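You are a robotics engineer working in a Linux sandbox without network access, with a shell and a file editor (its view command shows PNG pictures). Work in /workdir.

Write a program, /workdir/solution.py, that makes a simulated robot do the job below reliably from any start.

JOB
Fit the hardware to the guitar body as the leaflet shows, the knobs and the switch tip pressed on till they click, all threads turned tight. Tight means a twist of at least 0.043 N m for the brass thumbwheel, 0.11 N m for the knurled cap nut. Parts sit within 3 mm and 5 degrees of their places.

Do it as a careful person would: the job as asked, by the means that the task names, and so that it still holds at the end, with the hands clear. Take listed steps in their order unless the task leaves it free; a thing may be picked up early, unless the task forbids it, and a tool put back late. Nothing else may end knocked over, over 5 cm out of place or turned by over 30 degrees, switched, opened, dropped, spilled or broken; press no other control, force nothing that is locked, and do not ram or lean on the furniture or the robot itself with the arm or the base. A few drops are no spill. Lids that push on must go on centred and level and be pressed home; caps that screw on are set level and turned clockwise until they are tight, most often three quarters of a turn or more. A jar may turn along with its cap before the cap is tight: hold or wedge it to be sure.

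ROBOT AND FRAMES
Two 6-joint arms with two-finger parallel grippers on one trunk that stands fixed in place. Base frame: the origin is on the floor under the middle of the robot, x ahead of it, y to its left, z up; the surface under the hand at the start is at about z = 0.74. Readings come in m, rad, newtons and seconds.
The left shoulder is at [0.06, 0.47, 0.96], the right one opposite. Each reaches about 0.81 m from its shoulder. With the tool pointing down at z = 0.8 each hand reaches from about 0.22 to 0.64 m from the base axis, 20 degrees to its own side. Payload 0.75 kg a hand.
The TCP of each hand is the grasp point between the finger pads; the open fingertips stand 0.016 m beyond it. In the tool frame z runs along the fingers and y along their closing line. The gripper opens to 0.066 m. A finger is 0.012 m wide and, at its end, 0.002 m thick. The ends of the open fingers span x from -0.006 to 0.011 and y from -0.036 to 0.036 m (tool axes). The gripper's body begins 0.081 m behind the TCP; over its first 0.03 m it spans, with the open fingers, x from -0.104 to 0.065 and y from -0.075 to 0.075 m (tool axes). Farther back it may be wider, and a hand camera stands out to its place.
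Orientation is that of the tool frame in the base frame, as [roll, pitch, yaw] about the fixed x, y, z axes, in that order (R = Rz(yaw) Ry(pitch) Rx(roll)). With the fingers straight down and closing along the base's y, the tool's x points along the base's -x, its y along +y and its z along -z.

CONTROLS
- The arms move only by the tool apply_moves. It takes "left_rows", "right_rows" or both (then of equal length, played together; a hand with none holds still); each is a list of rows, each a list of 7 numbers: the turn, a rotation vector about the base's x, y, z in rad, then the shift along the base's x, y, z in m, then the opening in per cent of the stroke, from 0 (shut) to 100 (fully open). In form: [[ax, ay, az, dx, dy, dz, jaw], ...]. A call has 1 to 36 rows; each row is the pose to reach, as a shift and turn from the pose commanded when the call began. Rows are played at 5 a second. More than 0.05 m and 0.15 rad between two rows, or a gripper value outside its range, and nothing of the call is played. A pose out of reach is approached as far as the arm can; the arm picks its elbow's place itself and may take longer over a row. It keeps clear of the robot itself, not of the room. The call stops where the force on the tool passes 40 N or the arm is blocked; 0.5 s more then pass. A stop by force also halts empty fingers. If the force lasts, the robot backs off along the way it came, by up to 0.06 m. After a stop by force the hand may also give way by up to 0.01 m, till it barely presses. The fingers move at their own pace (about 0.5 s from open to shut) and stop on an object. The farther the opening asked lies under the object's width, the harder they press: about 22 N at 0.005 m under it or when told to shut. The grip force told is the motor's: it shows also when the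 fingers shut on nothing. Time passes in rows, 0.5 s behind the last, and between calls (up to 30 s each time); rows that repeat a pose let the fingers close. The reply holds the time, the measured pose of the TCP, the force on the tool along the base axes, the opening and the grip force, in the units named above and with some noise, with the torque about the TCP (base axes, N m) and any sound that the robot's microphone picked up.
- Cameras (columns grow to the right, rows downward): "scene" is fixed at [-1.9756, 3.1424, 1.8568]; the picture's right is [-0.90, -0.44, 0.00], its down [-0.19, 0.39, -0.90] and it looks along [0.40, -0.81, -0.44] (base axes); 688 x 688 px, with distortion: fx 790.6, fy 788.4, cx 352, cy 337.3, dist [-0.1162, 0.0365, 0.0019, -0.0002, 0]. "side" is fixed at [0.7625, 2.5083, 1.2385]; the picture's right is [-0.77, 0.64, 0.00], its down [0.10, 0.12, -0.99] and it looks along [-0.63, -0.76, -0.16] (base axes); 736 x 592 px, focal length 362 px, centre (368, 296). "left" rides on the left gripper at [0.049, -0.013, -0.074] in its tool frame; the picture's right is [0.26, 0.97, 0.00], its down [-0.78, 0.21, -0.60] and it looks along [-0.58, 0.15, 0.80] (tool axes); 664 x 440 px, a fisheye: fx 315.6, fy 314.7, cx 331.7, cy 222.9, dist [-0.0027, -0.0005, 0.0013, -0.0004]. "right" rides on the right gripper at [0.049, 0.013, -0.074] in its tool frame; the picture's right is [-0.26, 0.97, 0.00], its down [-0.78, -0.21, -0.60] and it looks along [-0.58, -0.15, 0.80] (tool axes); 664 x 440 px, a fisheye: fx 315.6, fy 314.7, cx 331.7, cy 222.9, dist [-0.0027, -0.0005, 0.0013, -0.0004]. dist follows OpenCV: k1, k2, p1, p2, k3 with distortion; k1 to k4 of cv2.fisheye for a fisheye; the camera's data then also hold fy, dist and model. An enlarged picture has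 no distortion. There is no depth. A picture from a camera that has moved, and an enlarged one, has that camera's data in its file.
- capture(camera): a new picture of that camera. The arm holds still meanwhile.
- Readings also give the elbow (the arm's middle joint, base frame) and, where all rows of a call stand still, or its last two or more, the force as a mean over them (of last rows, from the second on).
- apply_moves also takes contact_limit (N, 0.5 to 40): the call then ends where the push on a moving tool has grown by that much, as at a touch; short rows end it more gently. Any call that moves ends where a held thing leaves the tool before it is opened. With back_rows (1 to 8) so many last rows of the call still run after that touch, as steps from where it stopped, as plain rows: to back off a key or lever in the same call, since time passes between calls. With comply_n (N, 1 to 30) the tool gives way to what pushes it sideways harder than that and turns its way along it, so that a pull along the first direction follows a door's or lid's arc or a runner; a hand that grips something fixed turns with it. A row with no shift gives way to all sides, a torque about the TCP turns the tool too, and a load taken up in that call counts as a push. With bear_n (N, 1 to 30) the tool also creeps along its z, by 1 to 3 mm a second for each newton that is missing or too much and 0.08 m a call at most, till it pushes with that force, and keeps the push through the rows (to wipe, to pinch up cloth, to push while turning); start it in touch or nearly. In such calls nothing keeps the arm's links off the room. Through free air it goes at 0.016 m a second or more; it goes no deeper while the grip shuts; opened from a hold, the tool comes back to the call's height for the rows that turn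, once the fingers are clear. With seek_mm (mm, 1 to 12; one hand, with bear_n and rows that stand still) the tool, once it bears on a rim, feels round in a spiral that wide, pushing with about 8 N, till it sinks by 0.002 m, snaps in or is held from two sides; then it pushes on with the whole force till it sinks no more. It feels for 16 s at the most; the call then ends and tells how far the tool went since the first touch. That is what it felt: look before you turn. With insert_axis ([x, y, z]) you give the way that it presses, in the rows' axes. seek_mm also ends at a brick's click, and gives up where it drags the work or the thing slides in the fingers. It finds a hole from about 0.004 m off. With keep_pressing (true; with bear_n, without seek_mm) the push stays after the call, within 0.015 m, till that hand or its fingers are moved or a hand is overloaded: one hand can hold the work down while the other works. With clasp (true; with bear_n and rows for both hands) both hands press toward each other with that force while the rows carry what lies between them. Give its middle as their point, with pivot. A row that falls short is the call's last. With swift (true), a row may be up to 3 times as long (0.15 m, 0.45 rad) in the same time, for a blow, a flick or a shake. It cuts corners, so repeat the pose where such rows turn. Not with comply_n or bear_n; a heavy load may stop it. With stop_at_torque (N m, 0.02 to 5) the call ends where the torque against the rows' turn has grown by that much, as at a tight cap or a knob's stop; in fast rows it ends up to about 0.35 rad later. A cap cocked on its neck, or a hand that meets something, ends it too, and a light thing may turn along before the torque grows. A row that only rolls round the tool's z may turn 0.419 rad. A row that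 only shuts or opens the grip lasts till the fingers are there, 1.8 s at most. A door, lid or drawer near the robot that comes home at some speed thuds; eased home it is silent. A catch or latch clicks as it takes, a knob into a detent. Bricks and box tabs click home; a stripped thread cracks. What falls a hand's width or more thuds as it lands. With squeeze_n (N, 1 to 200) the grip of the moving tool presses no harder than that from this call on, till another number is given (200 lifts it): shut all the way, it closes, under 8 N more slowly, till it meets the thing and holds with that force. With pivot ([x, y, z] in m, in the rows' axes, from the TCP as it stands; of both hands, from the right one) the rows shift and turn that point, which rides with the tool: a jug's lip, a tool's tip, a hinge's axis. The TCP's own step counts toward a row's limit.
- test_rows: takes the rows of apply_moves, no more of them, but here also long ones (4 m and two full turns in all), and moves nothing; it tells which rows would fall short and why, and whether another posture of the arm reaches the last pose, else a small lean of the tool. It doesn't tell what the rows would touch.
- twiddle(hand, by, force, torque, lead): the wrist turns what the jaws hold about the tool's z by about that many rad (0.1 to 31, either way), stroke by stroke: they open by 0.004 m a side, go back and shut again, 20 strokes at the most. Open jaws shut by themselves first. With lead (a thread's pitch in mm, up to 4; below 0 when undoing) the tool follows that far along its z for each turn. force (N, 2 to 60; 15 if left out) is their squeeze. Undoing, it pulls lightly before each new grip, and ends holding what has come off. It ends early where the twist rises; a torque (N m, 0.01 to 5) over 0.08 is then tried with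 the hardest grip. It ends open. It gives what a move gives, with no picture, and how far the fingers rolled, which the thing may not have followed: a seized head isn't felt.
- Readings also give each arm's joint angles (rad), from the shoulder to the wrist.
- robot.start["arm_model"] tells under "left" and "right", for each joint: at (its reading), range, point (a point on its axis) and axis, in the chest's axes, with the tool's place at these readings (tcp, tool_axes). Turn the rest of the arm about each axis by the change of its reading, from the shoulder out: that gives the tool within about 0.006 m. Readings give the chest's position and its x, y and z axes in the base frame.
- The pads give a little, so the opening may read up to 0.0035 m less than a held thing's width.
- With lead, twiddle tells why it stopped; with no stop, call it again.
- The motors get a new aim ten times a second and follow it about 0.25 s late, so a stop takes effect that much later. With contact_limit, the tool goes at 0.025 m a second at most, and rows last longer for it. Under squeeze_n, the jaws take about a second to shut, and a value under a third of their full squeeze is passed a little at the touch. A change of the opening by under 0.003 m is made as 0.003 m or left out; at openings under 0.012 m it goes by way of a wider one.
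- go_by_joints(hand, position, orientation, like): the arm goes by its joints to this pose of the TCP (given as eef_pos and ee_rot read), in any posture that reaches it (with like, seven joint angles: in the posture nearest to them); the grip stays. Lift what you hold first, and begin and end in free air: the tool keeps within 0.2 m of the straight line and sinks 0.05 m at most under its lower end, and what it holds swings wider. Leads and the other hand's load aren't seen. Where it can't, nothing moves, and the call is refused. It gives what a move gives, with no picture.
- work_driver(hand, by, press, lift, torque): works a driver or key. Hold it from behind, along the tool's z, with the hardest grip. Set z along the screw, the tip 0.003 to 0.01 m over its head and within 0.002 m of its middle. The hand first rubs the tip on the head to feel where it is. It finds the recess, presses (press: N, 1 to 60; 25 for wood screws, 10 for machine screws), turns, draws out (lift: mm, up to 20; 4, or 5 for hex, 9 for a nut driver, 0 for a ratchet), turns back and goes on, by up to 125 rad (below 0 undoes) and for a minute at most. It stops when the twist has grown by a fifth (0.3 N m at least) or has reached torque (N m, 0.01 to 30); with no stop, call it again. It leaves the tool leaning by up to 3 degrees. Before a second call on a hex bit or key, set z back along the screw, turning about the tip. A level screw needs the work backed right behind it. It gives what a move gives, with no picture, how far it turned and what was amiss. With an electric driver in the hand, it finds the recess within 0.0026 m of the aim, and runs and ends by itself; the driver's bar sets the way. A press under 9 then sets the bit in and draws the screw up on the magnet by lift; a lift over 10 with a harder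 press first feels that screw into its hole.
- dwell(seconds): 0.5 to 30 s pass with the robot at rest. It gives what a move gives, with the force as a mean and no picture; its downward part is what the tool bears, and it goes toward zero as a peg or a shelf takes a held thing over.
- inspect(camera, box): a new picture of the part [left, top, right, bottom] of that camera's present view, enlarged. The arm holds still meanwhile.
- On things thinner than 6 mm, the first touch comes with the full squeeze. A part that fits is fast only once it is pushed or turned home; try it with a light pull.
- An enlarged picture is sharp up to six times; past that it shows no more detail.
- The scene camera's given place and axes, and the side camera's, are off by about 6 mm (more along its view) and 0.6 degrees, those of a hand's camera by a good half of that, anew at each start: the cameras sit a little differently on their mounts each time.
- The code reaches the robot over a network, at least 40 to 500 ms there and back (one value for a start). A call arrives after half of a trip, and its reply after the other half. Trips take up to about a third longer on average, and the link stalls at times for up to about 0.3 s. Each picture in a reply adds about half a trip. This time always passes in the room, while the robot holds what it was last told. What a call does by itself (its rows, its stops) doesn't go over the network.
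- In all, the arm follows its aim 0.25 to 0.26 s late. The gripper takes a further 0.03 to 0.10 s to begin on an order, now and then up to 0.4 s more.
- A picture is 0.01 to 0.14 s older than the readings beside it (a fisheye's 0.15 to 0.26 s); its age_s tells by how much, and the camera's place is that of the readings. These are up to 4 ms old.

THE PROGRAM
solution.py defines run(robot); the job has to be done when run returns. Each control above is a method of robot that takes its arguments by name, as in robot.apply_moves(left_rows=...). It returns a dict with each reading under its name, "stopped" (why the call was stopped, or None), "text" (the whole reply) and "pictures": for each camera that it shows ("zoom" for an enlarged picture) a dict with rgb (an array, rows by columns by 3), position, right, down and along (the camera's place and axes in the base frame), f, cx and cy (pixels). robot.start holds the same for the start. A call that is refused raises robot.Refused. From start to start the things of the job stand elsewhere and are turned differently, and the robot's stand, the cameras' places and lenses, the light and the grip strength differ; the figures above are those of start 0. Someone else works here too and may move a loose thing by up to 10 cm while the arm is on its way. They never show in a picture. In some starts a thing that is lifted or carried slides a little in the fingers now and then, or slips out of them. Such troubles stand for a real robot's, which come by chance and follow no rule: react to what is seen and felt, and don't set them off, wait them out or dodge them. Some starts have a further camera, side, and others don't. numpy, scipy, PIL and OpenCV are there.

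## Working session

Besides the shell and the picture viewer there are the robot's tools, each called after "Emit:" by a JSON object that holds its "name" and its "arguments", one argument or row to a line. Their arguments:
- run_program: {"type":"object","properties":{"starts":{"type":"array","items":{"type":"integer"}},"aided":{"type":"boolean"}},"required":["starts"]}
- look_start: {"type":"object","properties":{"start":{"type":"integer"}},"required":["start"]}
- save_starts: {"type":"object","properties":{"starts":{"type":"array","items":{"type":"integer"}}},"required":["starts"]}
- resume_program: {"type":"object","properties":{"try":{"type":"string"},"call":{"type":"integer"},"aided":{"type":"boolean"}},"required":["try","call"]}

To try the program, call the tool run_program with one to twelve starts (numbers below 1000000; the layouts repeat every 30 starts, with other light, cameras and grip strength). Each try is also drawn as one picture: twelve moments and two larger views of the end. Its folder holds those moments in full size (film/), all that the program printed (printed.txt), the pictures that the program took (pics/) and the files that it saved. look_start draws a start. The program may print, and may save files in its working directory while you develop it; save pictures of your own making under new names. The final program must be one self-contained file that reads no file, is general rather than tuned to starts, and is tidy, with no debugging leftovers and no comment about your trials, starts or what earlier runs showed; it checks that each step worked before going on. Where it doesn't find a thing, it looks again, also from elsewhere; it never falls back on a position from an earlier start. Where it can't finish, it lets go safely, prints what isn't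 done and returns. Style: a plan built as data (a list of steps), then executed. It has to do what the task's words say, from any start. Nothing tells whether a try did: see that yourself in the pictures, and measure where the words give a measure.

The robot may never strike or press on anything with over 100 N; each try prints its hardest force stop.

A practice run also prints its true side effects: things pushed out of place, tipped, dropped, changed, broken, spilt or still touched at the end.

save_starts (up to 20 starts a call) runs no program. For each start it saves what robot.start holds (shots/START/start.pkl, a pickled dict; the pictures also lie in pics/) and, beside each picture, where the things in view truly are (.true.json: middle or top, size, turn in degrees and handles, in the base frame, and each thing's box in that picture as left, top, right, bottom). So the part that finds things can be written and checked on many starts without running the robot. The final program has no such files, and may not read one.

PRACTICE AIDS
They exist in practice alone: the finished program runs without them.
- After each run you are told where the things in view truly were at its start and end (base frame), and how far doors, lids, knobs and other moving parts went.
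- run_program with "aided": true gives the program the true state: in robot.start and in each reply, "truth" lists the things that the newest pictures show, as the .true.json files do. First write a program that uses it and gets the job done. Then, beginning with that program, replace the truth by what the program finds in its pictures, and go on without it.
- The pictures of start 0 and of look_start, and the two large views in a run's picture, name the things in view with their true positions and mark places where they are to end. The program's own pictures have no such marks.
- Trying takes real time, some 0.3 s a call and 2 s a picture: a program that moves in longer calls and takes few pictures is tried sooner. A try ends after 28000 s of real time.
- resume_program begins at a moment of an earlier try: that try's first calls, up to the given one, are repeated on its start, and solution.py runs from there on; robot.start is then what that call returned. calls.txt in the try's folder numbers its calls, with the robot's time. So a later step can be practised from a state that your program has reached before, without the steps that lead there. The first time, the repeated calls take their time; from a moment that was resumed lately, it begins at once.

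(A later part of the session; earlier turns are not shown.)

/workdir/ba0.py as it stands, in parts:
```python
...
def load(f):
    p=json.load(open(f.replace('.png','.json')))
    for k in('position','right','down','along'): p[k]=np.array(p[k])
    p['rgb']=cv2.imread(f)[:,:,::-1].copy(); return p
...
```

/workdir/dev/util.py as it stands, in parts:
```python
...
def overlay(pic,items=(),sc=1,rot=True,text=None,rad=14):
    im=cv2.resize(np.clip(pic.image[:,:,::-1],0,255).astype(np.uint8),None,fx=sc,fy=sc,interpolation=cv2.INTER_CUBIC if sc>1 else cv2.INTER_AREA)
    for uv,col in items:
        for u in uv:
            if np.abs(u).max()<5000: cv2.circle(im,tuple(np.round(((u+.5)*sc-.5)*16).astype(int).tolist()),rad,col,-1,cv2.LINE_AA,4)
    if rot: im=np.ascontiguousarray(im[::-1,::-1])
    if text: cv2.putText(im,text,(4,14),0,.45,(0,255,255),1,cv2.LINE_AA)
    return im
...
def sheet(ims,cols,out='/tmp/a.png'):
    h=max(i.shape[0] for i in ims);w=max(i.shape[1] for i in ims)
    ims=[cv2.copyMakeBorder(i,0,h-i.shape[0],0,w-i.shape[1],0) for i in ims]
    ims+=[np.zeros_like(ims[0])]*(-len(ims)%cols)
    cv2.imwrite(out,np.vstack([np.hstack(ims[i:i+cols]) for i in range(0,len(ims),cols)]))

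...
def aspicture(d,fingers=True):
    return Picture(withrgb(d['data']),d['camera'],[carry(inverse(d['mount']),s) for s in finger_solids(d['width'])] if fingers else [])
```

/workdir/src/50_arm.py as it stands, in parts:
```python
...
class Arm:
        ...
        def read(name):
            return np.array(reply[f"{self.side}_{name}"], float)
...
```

```bash
cd /workdir; cat dev/e6.py dev/e7.py dev/util.py dev/replay.py t13.py; cat summ2.py; python3 summ2.py | head -70
```

```text
def partpose(t,z=None):
    return flat_pose(t['centre'][0],t['centre'][1],t['foot_top_z'][0],np.radians(t['yaw']+90))
def box(hx,hy,h): return np.array([[x,y,z] for x in(-hx,hx) for y in(-hy,hy) for z in(0,h)])
def lpick(robot,a,P,tipz,width,th,off=0,r=.055):
    toward=P[:3,3]-a.chain.shoulder
    if P[:3,0]@toward<0: P=P@flat_pose(0,0,0,np.pi)
    g=P@pose([-off,0,tipz],turn(-Y*th)@DOWN)@pose([-.004,0,-FINGER_TIP])
    a.load=[]; a.jump(raised(g,.07)); a.grip(min(width+.02,.066),2); a.settle(raised(g,.03),.002,.003); a.look(P[:3,3]+r*CUBE*[1,1,.3])
    a.settle(g,height=.8*MM); a.look(P[:3,3]+r*CUBE*[1,1,.3]); a.grip(0,5,squeeze_n=200); say(a,'gripped'); a.look(P[:3,3]+r*CUBE*[1,1,.3])
    held=inverse(a.tool)@P; held[1,3]=0; held[:3,:3]=turn_onto(held[:3,1],Y*np.sign(held[1,1]))@held[:3,:3]
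    a.move(raised(a.tool,.09)); say(a,'lifted'); a.look(carry(a.tool@held,r*CUBE*[1,.5,.3])); return held
def tow(robot,a,tr,goal):
    pin=PINS['near post']; p=carry(tr.guitar,pin.place+Z*.005); d=p-a.chain.shoulder; az=np.arctan2(d[1],d[0])
    g=lean(p,.26,az)@pose([-.003,0,-FINGER_TIP])
    a.jump(raised(g,.05)); a.grip(.025); a.settle(raised(g,.02)); a.settle(g); a.grip(0); say(a,'post')
    way=np.r_[goal-p[:2],0]
    for d in(.25,.5,.75,1):
        a.move(pose(way*d)@g,step=.008); say(a,f'pull {d}'); a.look(); print(brief(truth(robot,'guitar body')))
    a.grip(0,3); say(a,'relaxed'); a.grip(.025); a.move(raised(a.tool,.12)); a.look()
    G=truth(robot,'guitar body'); yaw=np.radians(G['yaw']+90); tr.place[:]=*(G['centre'][:2]-turn(Z*yaw)[:2,1]*.018),yaw; tr.loosen(.003,.02)
    print(tr.observe(a,a.look(carry(tr.guitar,FEAT))) is not None,tr.place*1000); a.grip(.066,2); a.jump(pose([.27,-.38,.98],DOWN))
def curve(robot,a,tr,name,P,tipz,dia,pinname,drop,limit):
    held=xpick(robot,a,P,tipz,dia); pin=PINS[pinname]; a.load=[carry(held,cyl(dia/2+.001,0,.014))]
    T=xover(robot,a,tr,held,pin.place,pin.height,.9)
    a.settle(T(.004),.6*MM)
    for h in(-.004,-drop-.004): m=a.move(T(h),step=.003,hold=1); say(a,f'h {h} miss {m*1000}')
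    def see(): a.look(carry(tr.guitar,pin.place+.02*CUBE+Z*.01)); print('   ',brief(truth(robot,name,a.tool[:3,3])),brief(truth(robot,'guitar body')))
    see()
    c=(T(0)@held)[:3,3]; c[2]=a.tool[2,3]-.001
    q=a.joints_for(pose(c,T(0)),a.joints); a.jaw=dia+.012; a.play([a.aim(q,0)]*2)
    def regrip(lo,dz):
        q=a.joints_for(pose(c-Z*dz,T(0)),a.joints)
        rolls(a,q,a.joints[5],lo,.4); q[5]=lo; a.settle(at_joints(a,q),1.2*MM,1*MM,tries=3)
        a.jaw=0; a.play([a.aim(q,0)]*3,squeeze_n=200); return q
    for i in range(9):
        q=regrip(-2.8,min(i*.0007,.003)); rolls(a,q,-2.8,2.8,.2,stop_at_torque=limit); say(a,f'turned {a.joints[5]+2.8:.2f}'); stop=a.reply['stopped']
        if stop: see()
        a.grip(dia+.012,2); see()
        if stop: break
    a.jump(raised(a.tool,.02)); q=regrip(-1,.003); see()
    for i in range(30):
        v=-1+.03*(i+1)+.002*i*i; a.play([a.aim(np.r_[q[:5],v],0)]*4); say(a,f'cmd {np.degrees(v+1):.0f} got {np.degrees(a.joints[5]+1):.1f}')
        if i%2: see()
        if i in(5,11,17): a.grip(dia+.012,2); see(); a.jaw=0; a.play([a.aim(np.r_[q[:5],v],0)]*3)
    a.grip(dia+.012,2); a.move(raised(a.tool,.05)); see()
def insert(robot,l,tr,name,held,place,top,deep,mode,reps):
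    def see(): l.look(carry(l.tool@held,.055*CUBE*[1,.6,.4])); print('   ',brief(truth(robot,name)),brief(truth(robot,'guitar body')),(l.tool@held)[:3,3]*1000)
    for rep in range(reps):
        T=xover(robot,l,tr,held,place,top,0)
        m=l.settle(T(.004),.6*MM); print('rep',rep,m*1000); see()
        if mode!='corner':
            m=l.move(T(-.005),step=.002,hold=1); say(l,f'miss {m*1000}'); see()
        if mode=='seek' and m[2]<-.003:
            l.play([l.command]*10,bear_n=5,seek_mm=3,insert_axis=[0,0,-1]); say(l,'seek'); l.command=None; see()
        if mode=='wiggle':
            c=l.command
            for amp in(1,2):
                if difference(T(-.005),l.tool)[2]>-.003: break
                l.play([nudged(c,amp*np.array([.002*np.cos(i*.7),.002*np.sin(i*.7),0,0,0,.012*np.sin(i*.3)])) for i in range(35)]+[c]); say(l,'wiggle'); see()
        if mode=='corner':
            G=T(0)@held; corner=np.array([-.043,-.0175,0]); tilt=turn([.10,-.06,0])
            def at(dx,dy,dz,s): return G@pose(corner+[dx,dy,dz],turn(s*np.array([.10,-.06,0])))@pose(-corner)@inverse(held)
            l.settle(at(.003,.003,.002,1)); m=l.move(at(.003,.003,-.003,1),step=.002); say(l,f'in {m*1000}')
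            m=l.move(at(-.0015,-.0015,-.003,1),step=.002); say(l,f'corner {m*1000}'); see()
            m=l.move(at(-.001,-.001,-.005,0),step=.002); say(l,f'level {m*1000}'); see()
        m=l.move(T(-deep-.003),step=.002,hold=1); say(l,f'end miss {m*1000}'); see()
        if rep<reps-1: l.move(raised(l.tool,deep+.015),step=.005); say(l,'out')
    l.grip(l.width+.012); l.move(raised(l.tool,.05)); see(); l.grip(.066,2)
def main(robot):
    k=ticket('e6'); print('experiment',k)
    l,a,tr=setup(robot,('left','right'))
    tow(robot,a,tr,np.array([.335,-.05]))
    if k<3:
        held=lpick(robot,l,flat_pose(*truth(robot,'black pickup')['centre'][:2],.74,np.radians(truth(robot,'black pickup')['yaw']+90)),.017,.036,.15)
        l.load=[carry(held,box(.043,.018,.026))]
        insert(robot,l,tr,'black pickup',held,CAVITIES['bridge cavity'],0,.008,['seek','wiggle','corner'][k],4)
    if k in(3,4):
        mode=['seek','wiggle'][k-3]
        held=lpick(robot,l,partpose(truth(robot,'bridge')),.003,.014,.33,.008); l.load=[carry(held,box(.044,.007,.014))]
        insert(robot,l,tr,'bridge',held,np.array([0,-.048,0]),.019,.010,mode,3)
    if k in(3,4,5):
        l.jump(pose([.3,.38,.95],DOWN)); l.look()
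        held=lpick(robot,l,partpose(truth(robot,'stop tailpiece')),.003,.018,.47,.008); l.load=[carry(held,box(.051,.009,.015))]
        insert(robot,l,tr,'stop tailpiece',held,np.array([0,-.094,0]),.024,.016,'wiggle' if k>3 else 'seek',3 if k<5 else 1)
        l.jump(pose([.27,.38,.98],DOWN))
    if k==5:
        a.jump(pose([.42,-.35,.98],DOWN)); a.look(); t=truth(robot,'knurled cap nut',np.array([.54,-.4,.75]))
        curve(robot,a,tr,'knurled cap nut',flat_pose(*t['centre'][:2],.75,.3),.754,.018,'near stud',.003,.08)
    if k==6:
        a.jump(pose([.42,-.35,.98],DOWN)); a.look(); t=truth(robot,'brass thumbwheel',np.array([.4,-.3,.75]))
        curve(robot,a,tr,'brass thumbwheel',flat_pose(*t['centre'][:2],.756,.3),.7575,.019,'far post',.014,.05)
    keep([l,a],tr)
SURVEY=[(.30,-.40,-.25,0),(.57,-.45,0,-.3),(.47,-.30,-.25,.3),(.32,-.25,-.25,.3),(.27,-.05,-.25,.3)]
WIDTH={'brass thumbwheel':.019,'knurled cap nut':.018,'control knob':.023,'switch tip':.011,'bridge':.014,'stop tailpiece':.018,'black pickup':.035,'cream pickup':.035}
def closeup(robot,a,t,rng,turnby=0):
    c=np.array(t['centre']); d=c-a.chain.shoulder; az=np.arctan2(d[1],d[0])
    for th in(0,.15,.3,.45,.6,.75,.85):
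        T=lean(c+Z*.025,th,az)@pose([-.004,0,-FINGER_TIP],turn(Z*turnby))
        if th>.35 and turnby: T=lean(c+Z*.025,th,az)@pose([-.004,0,-FINGER_TIP],turn(Z*turnby*.2))
        if a.joints_for(T) is not None and a.joints_for(raised(T,.05)) is not None and a.joints_for(raised(T,.05))[2]>.4: break
    else: print('unreachable',t); return
    a.jump(raised(T,.05)); a.move(T); TAG[0]=('close',t['name'],c)
    a.look(c+(max(t['size'])*.55+.012)*CUBE*[1,1,.5]); a.move(raised(T,.07),hold=0)
def main(robot):
    l,r,tr=setup(robot,('left','right')); rng=np.random.default_rng(ticket('e7'))
    r.jump(lean([.3,-.4,1],-.25,0)); things={}
    for a,s in((l,-1),(r,1)):
        for x,y,th,az in SURVEY:
            a.jump(lean([x,y*s,1],th,az*s)); a.rest(); TAG[0]=('survey',); a.look()
            for t in robot.log[-2][2]['truth']:
                if t['name'] in WIDTH: things[t['name'],round(t['centre'][0]/.02),round(t['centre'][1]/.02)]=t
        a.jump(lean([.3,-.4*s,1],-.25,0))
    print('guitar',tr.place)
    for a,names in((l,list(WIDTH)[4:]),(r,list(WIDTH)[:4])):
        mine=[t for t in things.values() if t['name'] in names]
        for t in mine:
            try:
                closeup(robot,a,t,rng)
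                if t['tilt']>5: closeup(robot,a,t,rng,1.3)
                c=np.array(t['centre']); t=truth(robot,t['name'],c); c=np.array(t['centre'])
                if norm((c-a.chain.shoulder)[:2])>.56 or t['tilt']>5 or abs(c[1])<.25 and c[0]>.4: continue
                yaw=np.radians(t['yaw']+90); d=c-a.chain.shoulder
                if a is r: yaw=np.arctan2(d[1],d[0])
                if np.cos(yaw)*d[0]+np.sin(yaw)*d[1]<0: yaw+=np.pi
                g=lean([c[0],c[1],t['foot_top_z'][0]+(.015 if 'pickup' in t['name'] else .003)+FINGER_TIP],0,yaw)@pose([-.003,0,0])
                a.jump(raised(g,.06)); a.grip(WIDTH[t['name']]+.014,1); a.settle(raised(g,.02),.002,.003); a.move(g); a.grip(0); TAG[0]=('gripped',t['name'],c)
                size=(max(t['size'])*.55+.006)*CUBE*[1,1,.5]; held=carry(inverse(a.tool),c)
                a.look(c+size); a.move(raised(g,.08)); say(a,t['name']); TAG[0]=('held',t['name'],c); a.look(carry(a.tool,held)+size)
                a.move(a.tool@pose(rotation=turn(np.r_[rng.normal(size=2)*.12,0]))); a.grip(.066); a.rest(1); TAG[0]=('wide',); a.jump(raised(g,.14)); a.rest(); a.look()
                n=truth(robot,t['name'],c); print('dropped',t['name'],np.round(np.subtract(n['centre'],c)*1000),n['tilt'],n['foot_top_z'])
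                closeup(robot,a,n,rng,rng.uniform(-.6,.6))
                if n['tilt']>5: closeup(robot,a,n,rng,1.3)
            except (Trouble,robot.Refused) as e: print('trouble',e)
        a.jump(lean([.3,.4 if a is l else -.4,1],-.25,0))
    for x,y,th,az in SURVEY[:4]:
        r.jump(lean([x,y,1],th,az)); r.rest(); TAG[0]=('survey',); r.look()
import pickle, json, glob, os, sys, time
for _f in sorted(glob.glob('/workdir/src/*.py')): exec(compile(open(_f).read(),_f,'exec'))
np.set_printoptions(suppress=True,linewidth=170,precision=3)
def loadlog(run):
    L=pickle.load(open(f'/workdir/runs/{run}/log.pkl','rb'))
    files={}
    for f in sorted(glob.glob(f'/workdir/runs/{run}/pics/*.png')):
        files.setdefault(f.split('_')[-1][:-4],[]).append(f)
    cnt={}
    for name,kw,r in L:
        for k,p in r.get('pictures',{}).items():
            i=cnt.get(k,0); cnt[k]=i+1
            if i<len(files.get(k,[])): p['file']=files[k][i]
    return L
def withrgb(p):
    p=dict(p); p['rgb']=cv2.imread(p['file'])[:,:,::-1]; return p
def campose(p): return pose(p['position'],Rotation.from_matrix(np.array([p['right'],p['down'],p['along']]).T).as_matrix())
def readpose(r,h): return pose(r[h+'_eef_pos'],Rotation.from_euler('xyz',r[h+'_ee_rot']).as_matrix())
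def overlay(pic,items=(),sc=1,rot=True,text=None,rad=14):
    im=cv2.resize(np.clip(pic.image[:,:,::-1],0,255).astype(np.uint8),None,fx=sc,fy=sc,interpolation=cv2.INTER_CUBIC if sc>1 else cv2.INTER_AREA)
    for uv,col in items:
        for u in uv:
            if np.abs(u).max()<5000: cv2.circle(im,tuple(np.round(((u+.5)*sc-.5)*16).astype(int).tolist()),rad,col,-1,cv2.LINE_AA,4)
    if rot: im=np.ascontiguousarray(im[::-1,::-1])
    if text: cv2.putText(im,text,(4,14),0,.45,(0,255,255),1,cv2.LINE_AA)
    return im
def edge_overlay(pic,edges,frame,**kw):
    keep,px,_=project_edges(pic,edges.seen_from(frame))
    return overlay(pic,[(px[keep],(0,255,0)),(px[~keep],(255,0,0))],**kw)
def sheet(ims,cols,out='/tmp/a.png'):
    h=max(i.shape[0] for i in ims);w=max(i.shape[1] for i in ims)
    ims=[cv2.copyMakeBorder(i,0,h-i.shape[0],0,w-i.shape[1],0) for i in ims]
    ims+=[np.zeros_like(ims[0])]*(-len(ims)%cols)
    cv2.imwrite(out,np.vstack([np.hstack(ims[i:i+cols]) for i in range(0,len(ims),cols)]))

def shots(run):
    L=loadlog(run); out=[]
    for i,(n,a,r) in enumerate(L):
        if n=='note' and a[0]=='picture':
            j=i-1
            while L[j][0]=='note': j-=1
            r=L[j][2]; d=dict(a[1]); d.update(run=run,i=j,data=r['pictures'].get('zoom') or r['pictures'][d['side']],truth=r.get('truth')); out.append(d)
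    return out
def aspicture(d,fingers=True):
    return Picture(withrgb(d['data']),d['camera'],[carry(inverse(d['mount']),s) for s in finger_solids(d['width'])] if fingers else [])
"""replay a logged try through a program, collecting its pictures"""
import io, contextlib
class Fake:
    class Refused(Exception): pass
    def __init__(s,run):
        s.L=[e for e in loadlog(run) if e[0]!='note']; s.i=0; s.start=s.full(s.L[0][2])
    def full(s,r):
        r=dict(r); r['pictures']={k:withrgb(p) for k,p in r.get('pictures',{}).items() if 'file' in p}; return r
    def __getattr__(s,name):
        def call(**kw):
            s.i+=1
            if s.i>=len(s.L): raise SystemExit('log ended')
            n,k,r=s.L[s.i]
            if n!=name: raise SystemExit(f'diverged at {s.i}: {name} vs {n}')
            if 'refused' in r: raise s.Refused(r['refused'])
            return s.full(r)
        return call
def replay(run,k=None,source=None,quiet=True):
    ns={'__name__':'sol'}; import types; m=types.ModuleType('sol'); sys.modules['sol']=m; ns=m.__dict__
    exec(compile(open(source or f'/workdir/runs/{run}/solution.py').read(),'solution.py','exec'),ns)
    F=Fake(run); out=[]; ns['ticket']=lambda n:k; ns['keep']=lambda *a,**kw:None
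    old=ns['Arm'].picture
    def picture(a,data):
        p=old(a,data); out.append(dict(i=F.i,data={k:v for k,v in data.items() if k!='rgb'},camera=a.camera,tool=a.tool,mount=a.mount,width=a.width,side=a.side,truth=F.L[F.i][2].get('truth'))); return p
    ns['Arm'].picture=picture
    try:
        with contextlib.redirect_stdout(io.StringIO() if quiet else sys.stdout): ns['main'](ns['Recorder'](F))
    except (Exception,SystemExit) as e: print(run,'ended:',repr(e)[:80])
    return out
def aspicture(d,fingers=True):
    return Picture(withrgb(d['data']),d['camera'],[carry(inverse(d['mount']),s) for s in finger_solids(d['width'])] if fingers else [])
exec(open('dev/util.py').read())
from scipy.optimize import least_squares
S=pickle.load(open('pics2.pkl','rb'))
def tr_of(d):
    T=[t for t in d['truth'] if t['name']==d['tag'][1]]
    return min(T,key=lambda t:norm(np.array(t['centre'])-d['tag'][2])) if T else None
def lathe(*prof): return np.vstack([circle(Z*z,r,around(32)) for r,z in prof])*MM
def slab(hx,hy,cr,*levels):
    return np.vstack([circle((sx*(hx-cr),sy*(hy-cr),z),cr-ins,np.arctan2(sy,sx)+np.linspace(-1,1,5)*np.pi/4) for ins,z in levels for sx in(1,-1) for sy in(1,-1)])*MM
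M={
'control knob':([11.3,11.3,13.5,9.5,16,5,17],lambda p:(lathe((p[0],0),(p[1],p[2]),(p[3],p[4]),(p[5],p[6])),[((0,0,0),3.3,-1)])),
'knurled cap nut':([8.85,8.85,10,7.5,12.4,4,13.4],lambda p:(lathe((p[0],0),(p[1],p[2]),(p[3],p[4]),(p[5],p[6])),[((0,0,0),3.3,-1)])),
'switch tip':([5,5.5,12,4.6,15,2,17],lambda p:(lathe((p[0],0),(p[1],p[2]),(p[3],p[4]),(p[5],p[6])),[((0,0,0),2.3,-1)])),
'brass thumbwheel':([9.35,8.8,.6,7,3.4],lambda p:(lathe((p[1],0),(p[0],p[2]),(p[0],p[3]-p[2]),(p[1],p[3])),[((0,0,p[3]),p[4],1),((0,0,p[3]),p[1],1)])),
'bridge':([44,7,8,.8,9,2.9],lambda p:(slab(p[0],p[1],p[1]-.01,(0,0),(0,p[2]),(p[3],p[4])),[((s*37,0,p[4]),p[5],1) for s in(1,-1)])),
'stop tailpiece':([51,9,10,.8,11,3.4],lambda p:(slab(p[0],p[1],p[1]-.01,(0,0),(0,p[2]),(p[3],p[4])),[((s*41,0,p[4]),p[5],1) for s in(1,-1)])),
'black pickup':([43,17.5,4,24,1,25,10.4,2.3,25.6],lambda p:(slab(p[0],p[1],p[2],(0,0),(0,p[3]),(p[4],p[5])),[((s*p[6],0,p[8]),p[7],1) for s in np.arange(6)-2.5])),
}
M['cream pickup']=M['black pickup']
def edges_for(model):
    solid,rings=model
    def f(frame):
        e=silhouette_edges(solid,frame,60,ANY); eye=inverse(frame)[:3,3]
        for c,r,s in rings:
            c=np.array(c)*MM
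            if s*unit(eye-c)[2]>.25: e+=ring_edges(c,r*MM,around(10 if r<5 else 20),ANY)
        return e
    return f
def rest(solid,xy,R,z):
    w=solid@R.T; return pose([xy[0]-(w[:,0].max()+w[:,0].min())/2,xy[1]-(w[:,1].max()+w[:,1].min())/2,z-w[:,2].min()],R)
def locate(pic,model,t):
    ed=edges_for(model); Ci=inverse(pic.camera); best=None; z=np.clip(t['foot_top_z'][0],.74,1) if t['tilt']<5 else t['centre'][2]-t['size'][0]/2
    Rs=[turn(Z*np.radians(t['yaw']+90))] if t['tilt']<5 else [turn(Z*a)@turn(Y*np.pi/2) for a in around(12)]
    for R in Rs:
        W=rest(model[0],t['centre'],R,z); g=Ci@W
        sp=spread_of([3*MM,3*MM,.6*MM],np.array([.3,.3,3] if t['tilt']<5 else [3,3,15])*DEG,Ci)
        f=fit_edges(pic,ed,g,g,sp,(6,4,3,2,1.5,1),faint=2)
        if best is None or f.share>best[0].share: best=(f,g,sp)
    return best
ims=[]
for name in sys.argv[1:]:
    p0,mk=M[name]; p=np.array(p0,float)
    D=[(aspicture(d),tr_of(d)) for d in S if d['tag'] and d['tag'][0]=='close' and d['tag'][1]==name and tr_of(d) and (tr_of(d)['tilt']<5 or (80<tr_of(d)['tilt']<95 and len(p0)==7))]
    for it in range(3):
        obs=[]
        for pic,t in D:
            f,g,sp=locate(pic,mk(p),t)
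            if f.share<.6: continue
            e=edges_for(mk(p))(f.frame); keep,px,nr=project_edges(pic,e.seen_from(f.frame))
            off,st=find_edges(pic,px,nr,e.colour,1.5*pic.zoom); obs.append((pic,f,g,sp,px+off[:,None]*nr,nr,keep*np.clip(st/2-.5,0,1)))
        H=np.eye(len(p))/1.**2; b=H@(p-p0); rs=[]
        for pic,f,g,sp,found,nr,w in obs:
            def res(pp,step):
                F=nudged(f.frame,step); e=edges_for(mk(pp))(f.frame)
                return ((pic.pixels(carry(F,e.points))-found)*nr).sum(1)
            r=res(p,np.zeros(6)); Jx=np.array([res(p,1e-6*e)-r for e in np.eye(6)]).T/1e-6; Jp=np.array([res(p+.02*e,np.zeros(6))-r for e in np.eye(len(p))]).T/.02
            s=.35*pic.zoom; W=w/(1+(r/s)**2)/s**2; P=np.linalg.inv(sp)
            Hxx=Jx.T@(Jx*W[:,None])+P; Hxp=Jx.T@(Jp*W[:,None]); bx=Jx.T@(W*r)+P@difference(f.frame,g)
            H+=Jp.T@(Jp*W[:,None])-Hxp.T@np.linalg.solve(Hxx,Hxp); b+=Jp.T@(W*r)-Hxp.T@np.linalg.solve(Hxx,bx); rs.append(np.median(abs(r[w>0]))/pic.zoom)
        p=p-np.linalg.solve(H,b)
        print(name,len(obs),len(D),p.round(2),'res %.2f share %.2f'%(np.mean(rs),np.mean([o[1].share for o in obs])),'dz',np.mean([(o[0].camera@o[1].frame)[2,3]-(o[0].camera@o[2])[2,3] for o in obs]).round(5))
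    for o in obs[::max(1,len(obs)//5)][:5]: ims.append(edge_overlay(o[0],edges_for(mk(p))(o[1].frame),o[1].frame,sc=.5,rad=20))
sheet(ims,5)
import json,glob,pickle,sys
import numpy as np
ab={'black pickup':'BP','cream pickup':'CP','brass thumbwheel':'tw','bridge':'BR','control knob':'kn','guitar body':'G','knurled cap nut':'nut','peg board':'PB','stop tailpiece':'TP','switch tip':'tip'}
for s in range(30):
    d=pickle.load(open(f'shots/{s}/start.pkl','rb'))
    T={}
    for f in glob.glob(f'shots/{s}/pics/*.true.json'):
        for t in json.load(open(f))['things']:
            T[(t['name'],tuple(t['centre']))]=t
    o=[]
    for k in sorted(T):
        t=T[k]
        n=ab.get(t['name'],t['name'])
        if n in('tw',): continue
        x='%s(%.2f,%.2f'%(n,t['centre'][0],t['centre'][1])
        if n in('G',): x+=',%d'%t['yaw']
        if t['tilt']: x+=' T%d'%t['tilt']
        if t['foot_top_z'][0]>0.742: x+=' z%.3f'%t['foot_top_z'][0]
        o.append(x+')')
    print(s,len(d['pictures']),' '.join(o))
0 4 BP(0.52,0.32) BR(0.34,0.09) kn(0.27,-0.36) kn(0.34,-0.05) CP(0.63,0.22) G(0.57,-0.06,-90) nut(0.41,-0.46) nut(0.50,-0.31) PB(0.51,-0.40) TP(0.64,0.35) tip(0.38,-0.33)
1 4 BP(0.50,0.47) BR(0.30,0.32) kn(0.34,-0.28) kn(0.41,-0.29) CP(0.29,0.20) nut(0.37,-0.19) nut(0.47,-0.45) TP(0.60,0.33) tip(0.52,-0.39)
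2 4 BP(0.41,0.41) BR(0.61,0.38) kn(0.46,-0.51) kn(0.62,-0.25) CP(0.56,0.29) G(0.57,-0.01,-90) nut(0.44,-0.41 T88) nut(0.68,-0.33) PB(0.50,-0.33) TP(0.70,0.43) tip(0.63,-0.43)
3 4 BP(0.48,0.38) BR(0.71,0.30) kn(0.34,-0.27) kn(0.75,-0.28) CP(0.32,0.32) G(0.57,-0.01,-90) nut(0.38,-0.40) nut(0.57,-0.45) PB(0.49,-0.33) TP(0.60,0.29) tip(0.57,-0.32)
4 4 BP(0.36,0.24) BR(0.56,0.29) kn(0.39,-0.43) kn(0.55,-0.47) CP(0.64,0.29) G(0.57,-0.01,-90) nut(0.54,-0.40 z0.750) nut(0.70,-0.30) PB(0.49,-0.34) TP(0.45,0.44) tip(0.60,-0.40)
5 4 BP(0.33,0.08) BR(0.45,0.38) kn(0.30,-0.38) kn(0.63,-0.46) CP(0.54,0.28) G(0.57,-0.06,-90) nut(0.36,-0.10) nut(0.68,-0.39) PB(0.52,-0.45) TP(0.70,0.25) tip(0.39,-0.30)
6 4 BP(0.65,0.30) BR(0.60,0.40) kn(0.38,-0.30) kn(0.64,-0.35) CP(0.48,0.28) G(0.57,-0.01,-90) nut(0.60,-0.30) nut(0.63,-0.41) PB(0.49,-0.33) TP(0.40,0.41) tip(0.69,-0.26)
7 4 BP(0.55,0.21) BR(0.41,0.34) kn(0.38,-0.32) kn(0.41,-0.26) CP(0.42,0.20) nut(0.50,-0.29) nut(0.62,-0.33) TP(0.63,0.24) tip(0.54,-0.44 T90)
8 4 BP(0.48,0.46) BR(0.31,0.16) kn(0.39,-0.22) kn(0.70,-0.32) CP(0.54,0.26) G(0.57,-0.01,-90) nut(0.43,-0.34 T88) nut(0.46,-0.46) PB(0.50,-0.34) TP(0.73,0.36)
9 4 BP(0.55,0.41) BR(0.46,0.27) kn(0.59,-0.27) kn(0.64,-0.41) CP(0.56,0.28) G(0.57,-0.01,-90) nut(0.58,-0.33) nut(0.64,-0.46) PB(0.47,-0.34) TP(0.68,0.41) tip(0.38,-0.25)
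10 4 BP(0.48,0.25) BR(0.52,0.38) kn(0.30,-0.42) kn(0.69,-0.39) CP(0.35,0.12) G(0.57,-0.01,-90) nut(0.54,-0.42 T86) nut(0.65,-0.34) PB(0.54,-0.33) TP(0.61,0.32) tip(0.62,-0.39 T89)
11 4 BP(0.50,0.28) BR(0.53,0.42) kn(0.40,-0.26) kn(0.51,-0.45) CP(0.32,0.24) G(0.57,-0.01,-90) nut(0.37,-0.09) nut(0.60,-0.43) PB(0.54,-0.32) TP(0.44,0.43) tip(0.73,-0.27)
12 4 BP(0.52,0.46) BR(0.53,0.35) kn(0.30,-0.34) kn(0.77,-0.38) CP(0.39,0.30) G(0.57,-0.01,-90) nut(0.39,-0.23) nut(0.40,-0.40) PB(0.53,-0.33) TP(0.62,0.23)
13 4 BP(0.44,0.32) BR(0.70,0.28) kn(0.67,-0.34) kn(0.67,-0.41) CP(0.55,0.27) G(0.57,-0.01,-90) nut(0.36,-0.19) nut(0.40,-0.33) PB(0.53,-0.34) TP(0.57,0.42) tip(0.42,-0.27)
14 4 BP(0.55,0.28) BR(0.42,0.27) kn(0.39,-0.12) kn(0.40,-0.37) CP(0.57,0.41) G(0.57,-0.01,-90) nut(0.38,-0.05) nut(0.40,-0.42) PB(0.51,-0.35) TP(0.63,0.26) tip(0.51,-0.26)
15 4 BP(0.64,0.34) BR(0.72,0.25) kn(0.41,-0.26) kn(0.64,-0.45) CP(0.35,0.41) G(0.57,-0.01,-90) nut(0.37,-0.38) nut(0.67,-0.32) PB(0.53,-0.32) TP(0.44,0.35) tip(0.36,-0.27)
16 4 BP(0.35,-0.03) BR(0.47,0.44) kn(0.45,-0.47) kn(0.62,-0.25) CP(0.40,0.31) G(0.57,-0.01,-90) nut(0.63,-0.40) nut(0.65,-0.24) PB(0.49,-0.34) TP(0.71,0.31)
17 4 BP(0.37,0.27) BR(0.68,0.27) kn(0.58,-0.27) kn(0.66,-0.42) CP(0.33,0.14) G(0.57,-0.01,-90) nut(0.42,-0.35 z0.750) nut(0.61,-0.43) PB(0.41,-0.34) TP(0.53,0.27) tip(0.66,-0.25)
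18 4 BP(0.52,0.37) BR(0.45,0.28) kn(0.65,-0.43) kn(0.75,-0.41) CP(0.46,0.20) G(0.57,-0.06,-90) nut(0.36,-0.36) nut(0.61,-0.38) PB(0.52,-0.42) TP(0.68,0.21) tip(0.67,-0.30)
19 4 BP(0.46,0.28) BR(0.30,0.24) kn(0.39,-0.21) kn(0.63,-0.34) CP(0.64,0.39) G(0.57,-0.01,-90) nut(0.47,-0.44) nut(0.58,-0.46) PB(0.51,-0.32) TP(0.50,0.41) tip(0.52,-0.48)
20 4 BP(0.68,0.22) BR(0.71,0.31) kn(0.28,-0.20) kn(0.77,-0.38) CP(0.59,0.43) drilled block(0.28,0.67) nut(0.44,-0.37) nut(0.49,-0.33) pickup cover(0.45,0.65) pole piece(0.28,0.62 z0.745) pole piece(0.28,0.65 z0.745) pole piece(0.28,0.71 z0.745) TP(0.49,0.24) tip(0.57,-0.31) wound coil(0.36,0.66)
21 4 BP(0.39,0.19) BR(0.61,0.28) kn(0.36,-0.18) kn(0.64,-0.30) CP(0.58,0.18) G(0.62,-0.06,-90) nut(0.48,-0.50 T86) nut(0.54,-0.37 T28 z0.748) PB(0.52,-0.41) TP(0.59,0.36) tip(0.61,-0.36)
22 4 BP(0.55,0.42) BR(0.55,0.22) kn(0.58,-0.37) kn(0.74,-0.30) CP(0.42,0.34) G(0.57,-0.01,-90) nut(0.39,-0.18) nut(0.67,-0.30) PB(0.43,-0.33) TP(0.66,0.34) tip(0.47,-0.45)
23 4 BP(0.47,0.28) BR(0.64,0.44) kn(0.62,-0.35) kn(0.64,-0.30) CP(0.35,0.25) G(0.57,-0.01,-90) nut(0.48,-0.25) PB(0.48,-0.34) TP(0.58,0.26) tip(0.64,-0.23)
24 4 BP(0.60,0.48) BR(0.69,0.26) kn(0.54,-0.28) kn(0.66,-0.34) CP(0.51,0.32) G(0.57,-0.01,-90) nut(0.38,-0.10) nut(0.56,-0.44) PB(0.40,-0.36) TP(0.36,0.34) tip(0.44,-0.33 T89 z0.747)
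25 4 BP(0.29,0.35) BR(0.46,0.28) kn(0.62,-0.31) kn(0.68,-0.47) CP(0.57,0.26) G(0.57,-0.01,-90) nut(0.39,-0.14) nut(0.66,-0.42) PB(0.50,-0.32) TP(0.32,0.13) tip(0.42,-0.37)
26 4 BP(0.32,0.29) BR(0.73,0.31) kn(0.48,-0.53) kn(0.72,-0.46) CP(0.41,0.29) G(0.57,-0.01,-90) nut(0.37,-0.37) nut(0.66,-0.38) PB(0.49,-0.34) TP(0.59,0.34) tip(0.64,-0.36)
27 4 BP(0.52,0.43) BR(0.60,0.44) kn(0.36,-0.26) kn(0.53,-0.42) CP(0.63,0.31) G(0.57,-0.01,-90) nut(0.36,-0.40) nut(0.36,-0.08) PB(0.43,-0.37) TP(0.35,0.13) tip(0.57,-0.40)
28 4 BP(0.33,0.07) BR(0.66,0.34) kn(0.37,-0.35) kn(0.66,-0.34) CP(0.41,0.45) G(0.57,-0.01,-90) nut(0.39,-0.35) nut(0.58,-0.41) PB(0.47,-0.32) TP(0.51,0.24)
29 4 BP(0.61,0.28) BR(0.66,0.36) kn(0.32,-0.25) kn(0.51,-0.25) CP(0.50,0.28) G(0.57,-0.01,-90) nut(0.37,-0.20) nut(0.41,-0.43) PB(0.51,-0.36) TP(0.77,0.35) tip(0.60,-0.41)
```

```bash
cd /workdir; cat t14.py t15.py; ls runs; ls runs/016_start0 2>/dev/null | head; python3 -c "
import pickle
L=pickle.load(open('layouts.pkl','rb'))
print(type(L))
import pprint
pprint.pprint(L[0],width=220,compact=True)
"
```

```text
exec(open('dev/util.py').read())
S=pickle.load(open('pics2.pkl','rb'))
def feat(rgb):
    l=np.log(rgb+4); return np.stack([l[...,1],l[...,0]-l[...,1],l[...,2]-l[...,1]],-1)
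out={}
def add(run,name,f): out.setdefault(name,{}).setdefault(run,[]).append(f)
for d in S:
    if d['tag']!=('survey',): continue
    p=aspicture(d); Ci=inverse(p.camera); im=cv2.GaussianBlur(p.image,(0,0),.7)
    def sample(W):
        c=carry(Ci,W); px=p.pixels(c); ok=p.shows(px)&~p.blocked(c,.03)
        return feat(p.colours(px[ok][None],im)[0]) if ok.any() else np.zeros((0,3))
    gx,gy=np.meshgrid(np.arange(.22,.8,.01),np.r_[np.arange(-.55,-.25,.01),np.arange(.22,.55,.01)]); f=sample(np.c_[gx.ravel(),gy.ravel(),np.full(gx.size,.74)])
    ref=np.median(f,0); add(d['run'],'cloth abs',ref[None]); add(d['run'],'cloth',f-ref)
    for t in d['truth']:
        c=np.array(t['centre']); c[2]=t['foot_top_z'][1]; n=t['name']; R=turn(Z*np.radians(t['yaw']))
        if n=='guitar body': c[2]=.782; W=c+np.array([[x,y,0] for x in np.arange(-.11,.11,.01) for y in(-.16,-.15,.05,.14) if abs(x)>.06 and abs(x)<.09])
        elif n=='peg board': c[2]=.75; W=c+np.array([[x,y,0] for x in np.arange(-.06,.06,.007) for y in np.arange(-.05,.05,.007)])@R.T
        elif 'pickup' in n and n!='pickup cover': W=c+np.array([[x,y,0] for x in(-.01,.01) for y in np.arange(-.03,.03,.005)])@R.T
        elif n in('bridge','stop tailpiece'): W=c-Z*.003+np.array([[x,y,0] for x in(-.004,0,.004) for y in np.arange(-.03,.03,.005)])@R.T
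        elif n=='brass thumbwheel': W=circle(c,.006,around(12))
        elif n in('knurled cap nut','control knob'): W=np.vstack([circle(c-Z*.002,r,around(12)) for r in(.002,.005)])
        elif n=='switch tip': W=circle(c-Z*.005,.002,around(12))
        else: continue
        add(d['run'],n,sample(W)-ref)
for n,runs in out.items():
    print(n)
    A=np.vstack([np.vstack(v) for v in runs.values()])
    print('   5/25/50/75/95:',*[np.percentile(A[:,k],[5,25,50,75,95]).round(2) for k in range(3)])
    print('   medians per run',*[np.array([np.median(np.vstack(v)[:,k]) for v in runs.values()]).round(2) for k in range(3)])
exec(open('dev/util.py').read())
def lean(p,th,az): return pose(p,turn(Z*az)@turn(-Y*th)@DOWN)
sh=np.array([.06,.47,.96]); allT={}
for s in range(30):
    T={}
    for f in glob.glob(f'shots/{s}/pics/*.true.json'):
        for t in json.load(open(f))['things']: T[(t['name'],tuple(t['centre']))]=t
    allT[s]=list(T.values()); o=[]
    for t in T.values():
        n=t['name']; c=np.array(t['centre'])
        if n in('bridge','stop tailpiece','black pickup','cream pickup'):
            yaw=np.radians(t['yaw']+90); c[2]=.743 if 'pick' not in n else .755
            def dist(th,off,mis=0,roll=0):
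                best=9
                for az in(yaw,yaw+np.pi):
                  for m in(mis,-mis):
                    for r in(roll,-roll):
                        g=lean(c-off*np.array([np.cos(az),np.sin(az),0]),th*DEG,az+m*DEG)@pose(rotation=turn(X*r*DEG))@pose([-.004,0,-FINGER_TIP])
                        best=min(best,norm(carry(g,-.2*Z)-sh))
                return best
            opts=[(th,.008) for th in(0,10,20,30,40,48)]+[(48,.02),(48,.03),(48,.03,15),(48,.03,15,10),(48,.03,30,10),(48,.03,30,18),(48,.03,45,18)]
            for op in opts:
                if dist(*op)<.603: break
            else: op=('NO',round(dist(*op),3))
            if op[0]=='NO' or op[0]>30: o.append((n[:6],op))
        elif n in('knurled cap nut','control knob','switch tip','brass thumbwheel'):
            d=c*[1,-1,1]-sh; c=c*[1,-1,1]; c[2]=t['foot_top_z'][0]+.003
            for th in(0,10,20,30,40,45,50,55):
                g=lean(c,th*DEG,np.arctan2(d[1],d[0]))@pose([-.004,0,-FINGER_TIP])
                if norm(carry(g,-.2*Z)-sh)<.603: break
            if th>30: o.append((n[:7],th))
    print(s,o)
pickle.dump(allT,open('layouts.pkl','wb'))
L=loadlog('013_start60'); S=L[0][2]
ch=Chain(S['arm_model']['left'],pose(S['chest position'],np.transpose(S['chest axes'])))
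for q3 in(.035,.2,.3,.4,.6,.8): print(q3,norm(ch.links(np.array([0,.5,q3,0,1,0]))[2][4]-ch.shoulder))
003_start1
004_start0
005_start0
006_start0
007_start0
007_start10
007_start2
007_start9
008_start0
008_start2
008_start5
008_start7
009_start0
010_start0
010_start1
010_start2
010_start20
010_start21
010_start7
011_start0
012_start0
013_start120
013_start150
013_start180
013_start210
013_start240
013_start30
013_start60
013_start90
014_start124
014_start154
014_start184
014_start34
014_start4
014_start64
014_start94
015_start124
015_start154
015_start184
015_start34
015_start4
015_start64
015_start94
016_start32
016_start37
016_start38
016_start40
016_start47
016_start51
016_start54
<class 'dict'>
[{'box': [383, 261, 431, 312], 'centre': [0.628, 0.224, 0.753], 'foot_top_z': [0.74, 0.766], 'name': 'cream pickup', 'size': [0.035, 0.086, 0.026], 'tilt': 0, 'yaw': -101.0},
 {'centre': [0.517, 0.315, 0.753], 'foot_top_z': [0.74, 0.766], 'name': 'black pickup', 'size': [0.035, 0.086, 0.026], 'tilt': 0, 'yaw': -168.0},
 {'box': [366, 31, 416, 114], 'centre': [0.338, 0.093, 0.747], 'foot_top_z': [0.74, 0.753], 'name': 'bridge', 'size': [0.014, 0.088, 0.014], 'tilt': 0, 'yaw': -95.0},
 {'box': [475, 274, 487, 289], 'centre': [0.641, 0.348, 0.747], 'foot_top_z': [0.74, 0.755], 'name': 'stop tailpiece', 'size': [0.018, 0.102, 0.015], 'tilt': 0, 'yaw': -99.0},
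 {'box': [34, 143, 47, 160], 'centre': [0.493, -0.351, 0.759], 'foot_top_z': [0.756, 0.763], 'name': 'brass thumbwheel', 'size': [0.019, 0.019, 0.007], 'tilt': 0, 'yaw': 71.0},
 {'box': [15, 131, 28, 149], 'centre': [0.478, -0.393, 0.759], 'foot_top_z': [0.756, 0.763], 'name': 'brass thumbwheel', 'size': [0.019, 0.019, 0.007], 'tilt': 0, 'yaw': 71.0},
 {'box': [58, 149, 73, 165], 'centre': [0.504, -0.31, 0.747], 'foot_top_z': [0.74, 0.753], 'name': 'knurled cap nut', 'size': [0.018, 0.018, 0.014], 'tilt': 0, 'yaw': 20.0},
 {'box': [-10, 85, 7, 106], 'centre': [0.413, -0.457, 0.747], 'foot_top_z': [0.74, 0.753], 'name': 'knurled cap nut', 'size': [0.018, 0.018, 0.014], 'tilt': 0, 'yaw': 167.0},
 {'box': [236, 38, 265, 63], 'centre': [0.345, -0.047, 0.748], 'foot_top_z': [0.74, 0.757], 'name': 'control knob', 'size': [0.023, 0.023, 0.017], 'tilt': 0, 'yaw': -85.0},
 {'box': [20, -28, 49, 8], 'centre': [0.268, -0.365, 0.748], 'foot_top_z': [0.74, 0.757], 'name': 'control knob', 'size': [0.023, 0.023, 0.017], 'tilt': 0, 'yaw': 123.0},
 {'box': [38, 66, 54, 82], 'centre': [0.383, -0.33, 0.748], 'foot_top_z': [0.74, 0.757], 'name': 'switch tip', 'size': [0.011, 0.011, 0.017], 'tilt': 0, 'yaw': -128.0},
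 {'box': [-11, 76, 74, 179], 'centre': [0.507, -0.403, 0.75], 'foot_top_z': [0.74, 0.76], 'name': 'peg board', 'size': [0.144, 0.116, 0.02], 'tilt': 0, 'yaw': -109.0},
 {'box': [80, 90, 367, 318], 'centre': [0.568, -0.064, 0.773], 'foot_top_z': [0.74, 0.806], 'name': 'guitar body', 'size': [0.408, 0.296, 0.066], 'tilt': 0, 'yaw': -90.0}]
```

```bash
cd /workdir; cat > t16.py <<'E'
exec(open('dev/util.py').read())
S=pickle.load(open('pics2.pkl','rb'))
from collections import Counter
print(Counter((d['run'],d['tag'] and d['tag'][0]) for d in S))
D=[d for d in S if d['run']=='016_start54' and d['tag']==('survey',)][:10]
sheet([overlay(aspicture(d),sc=.7) for d in D],4)
print(D[0]['data'].keys())
for t in D[7]['truth']: print(t)
E
python3 t16.py; ls runs/016_start54; ls runs/016_start54/film | head -20
```

```text
Counter({('016_start37', 'close'): 23, ('016_start38', 'close'): 21, ('016_start40', 'close'): 21, ('016_start47', 'close'): 21, ('016_start32', 'close'): 20, ('016_start54', 'close'): 19, ('016_start51', 'close'): 16, ('016_start32', 'survey'): 14, ('016_start37', 'survey'): 14, ('016_start38', 'survey'): 14, ('016_start40', 'survey'): 14, ('016_start47', 'survey'): 14, ('016_start51', 'survey'): 14, ('016_start54', 'survey'): 14, ('016_start47', 'gripped'): 8, ('016_start47', 'held'): 8, ('016_start47', 'wide'): 8, ('016_start32', None): 7, ('016_start37', None): 7, ('016_start38', None): 7, ('016_start38', 'gripped'): 7, ('016_start38', 'held'): 7, ('016_start38', 'wide'): 7, ('016_start40', None): 7, ('016_start47', None): 7, ('016_start51', None): 7, ('016_start54', None): 7, ('016_start54', 'gripped'): 7, ('016_start54', 'held'): 7, ('016_start54', 'wide'): 7, ('016_start32', 'gripped'): 6, ('016_start32', 'held'): 6, ('016_start32', 'wide'): 6, ('016_start37',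 'gripped'): 6, ('016_start37', 'held'): 6, ('016_start37', 'wide'): 6, ('016_start40', 'gripped'): 4, ('016_start40', 'held'): 4, ('016_start40', 'wide'): 4, ('016_start51', 'gripped'): 3, ('016_start51', 'held'): 3, ('016_start51', 'wide'): 3})
dict_keys(['position', 'right', 'down', 'along', 'f', 'cx', 'cy', 'fy', 'dist', 'model', 'age_s', 'file'])
{'name': 'cream pickup', 'centre': [0.507, 0.316, 0.753], 'size': [0.035, 0.086, 0.026], 'yaw': 172.0, 'tilt': 0, 'foot_top_z': [0.74, 0.766]}
{'name': 'black pickup', 'centre': [0.597, 0.481, 0.753], 'size': [0.035, 0.086, 0.026], 'yaw': -105.0, 'tilt': 0, 'foot_top_z': [0.74, 0.766]}
{'name': 'bridge', 'centre': [0.685, 0.263, 0.747], 'size': [0.014, 0.088, 0.014], 'yaw': -82.0, 'tilt': 0, 'foot_top_z': [0.74, 0.753]}
{'name': 'stop tailpiece', 'centre': [0.357, 0.342, 0.747], 'size': [0.018, 0.102, 0.015], 'yaw': 35.0, 'tilt': 0, 'foot_top_z': [0.74, 0.755]}
{'name': 'brass thumbwheel', 'centre': [0.369, -0.316, 0.759], 'size': [0.019, 0.019, 0.007], 'yaw': 90.0, 'tilt': 0, 'foot_top_z': [0.756, 0.763]}
{'name': 'brass thumbwheel', 'centre': [0.369, -0.361, 0.759], 'size': [0.019, 0.019, 0.007], 'yaw': 90.0, 'tilt': 0, 'foot_top_z': [0.756, 0.763]}
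{'name': 'knurled cap nut', 'centre': [0.379, -0.1, 0.747], 'size': [0.018, 0.018, 0.014], 'yaw': -131.0, 'tilt': 0, 'foot_top_z': [0.74, 0.753]}
{'name': 'knurled cap nut', 'centre': [0.561, -0.441, 0.747], 'size': [0.018, 0.018, 0.014], 'yaw': -159.0, 'tilt': 0, 'foot_top_z': [0.74, 0.753]}
{'name': 'control knob', 'centre': [0.662, -0.338, 0.748], 'size': [0.023, 0.023, 0.017], 'yaw': -67.0, 'tilt': 0, 'foot_top_z': [0.74, 0.757]}
{'name': 'control knob', 'centre': [0.535, -0.283, 0.748], 'size': [0.023, 0.023, 0.017], 'yaw': 173.0, 'tilt': 0, 'foot_top_z': [0.74, 0.757]}
{'name': 'switch tip', 'centre': [0.444, -0.331, 0.755], 'size': [0.011, 0.011, 0.017], 'yaw': -36.0, 'tilt': 89, 'foot_top_z': [0.747, 0.763]}
{'name': 'peg board', 'centre': [0.399, -0.361, 0.75], 'size': [0.144, 0.116, 0.02], 'yaw': -90.0, 'tilt': 0, 'foot_top_z': [0.74, 0.76]}
{'name': 'guitar body', 'centre': [0.568, -0.014, 0.773], 'size': [0.408, 0.296, 0.066], 'yaw': -90.0, 'tilt': 0, 'foot_top_z': [0.74, 0.806]}
{'name': 'pole piece', 'centre': [0.225, 0.673, 0.758], 'size': [0.008, 0.008, 0.026], 'yaw': 90.0, 'tilt': 0, 'foot_top_z': [0.745, 0.771]}
{'name': 'pole piece', 'centre': [0.225, 0.701, 0.758], 'size': [0.008, 0.008, 0.026], 'yaw': 90.0, 'tilt': 0, 'foot_top_z': [0.745, 0.771]}
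{'name': 'wound coil', 'centre': [0.31, 0.705, 0.747], 'size': [0.091, 0.032, 0.014], 'yaw': -86.0, 'tilt': 0, 'foot_top_z': [0.74, 0.754]}
calls.txt
film
film.png
log.pkl
out.txt
pics
printed.txt
solution.py
00_0s.png
01_18s.png
02_40s.png
03_62s.png
04_79s.png
05_96s.png
06_114s.png
07_135s.png
08_160s.png
09_199s.png
10_236s.png
11_274s.png
```

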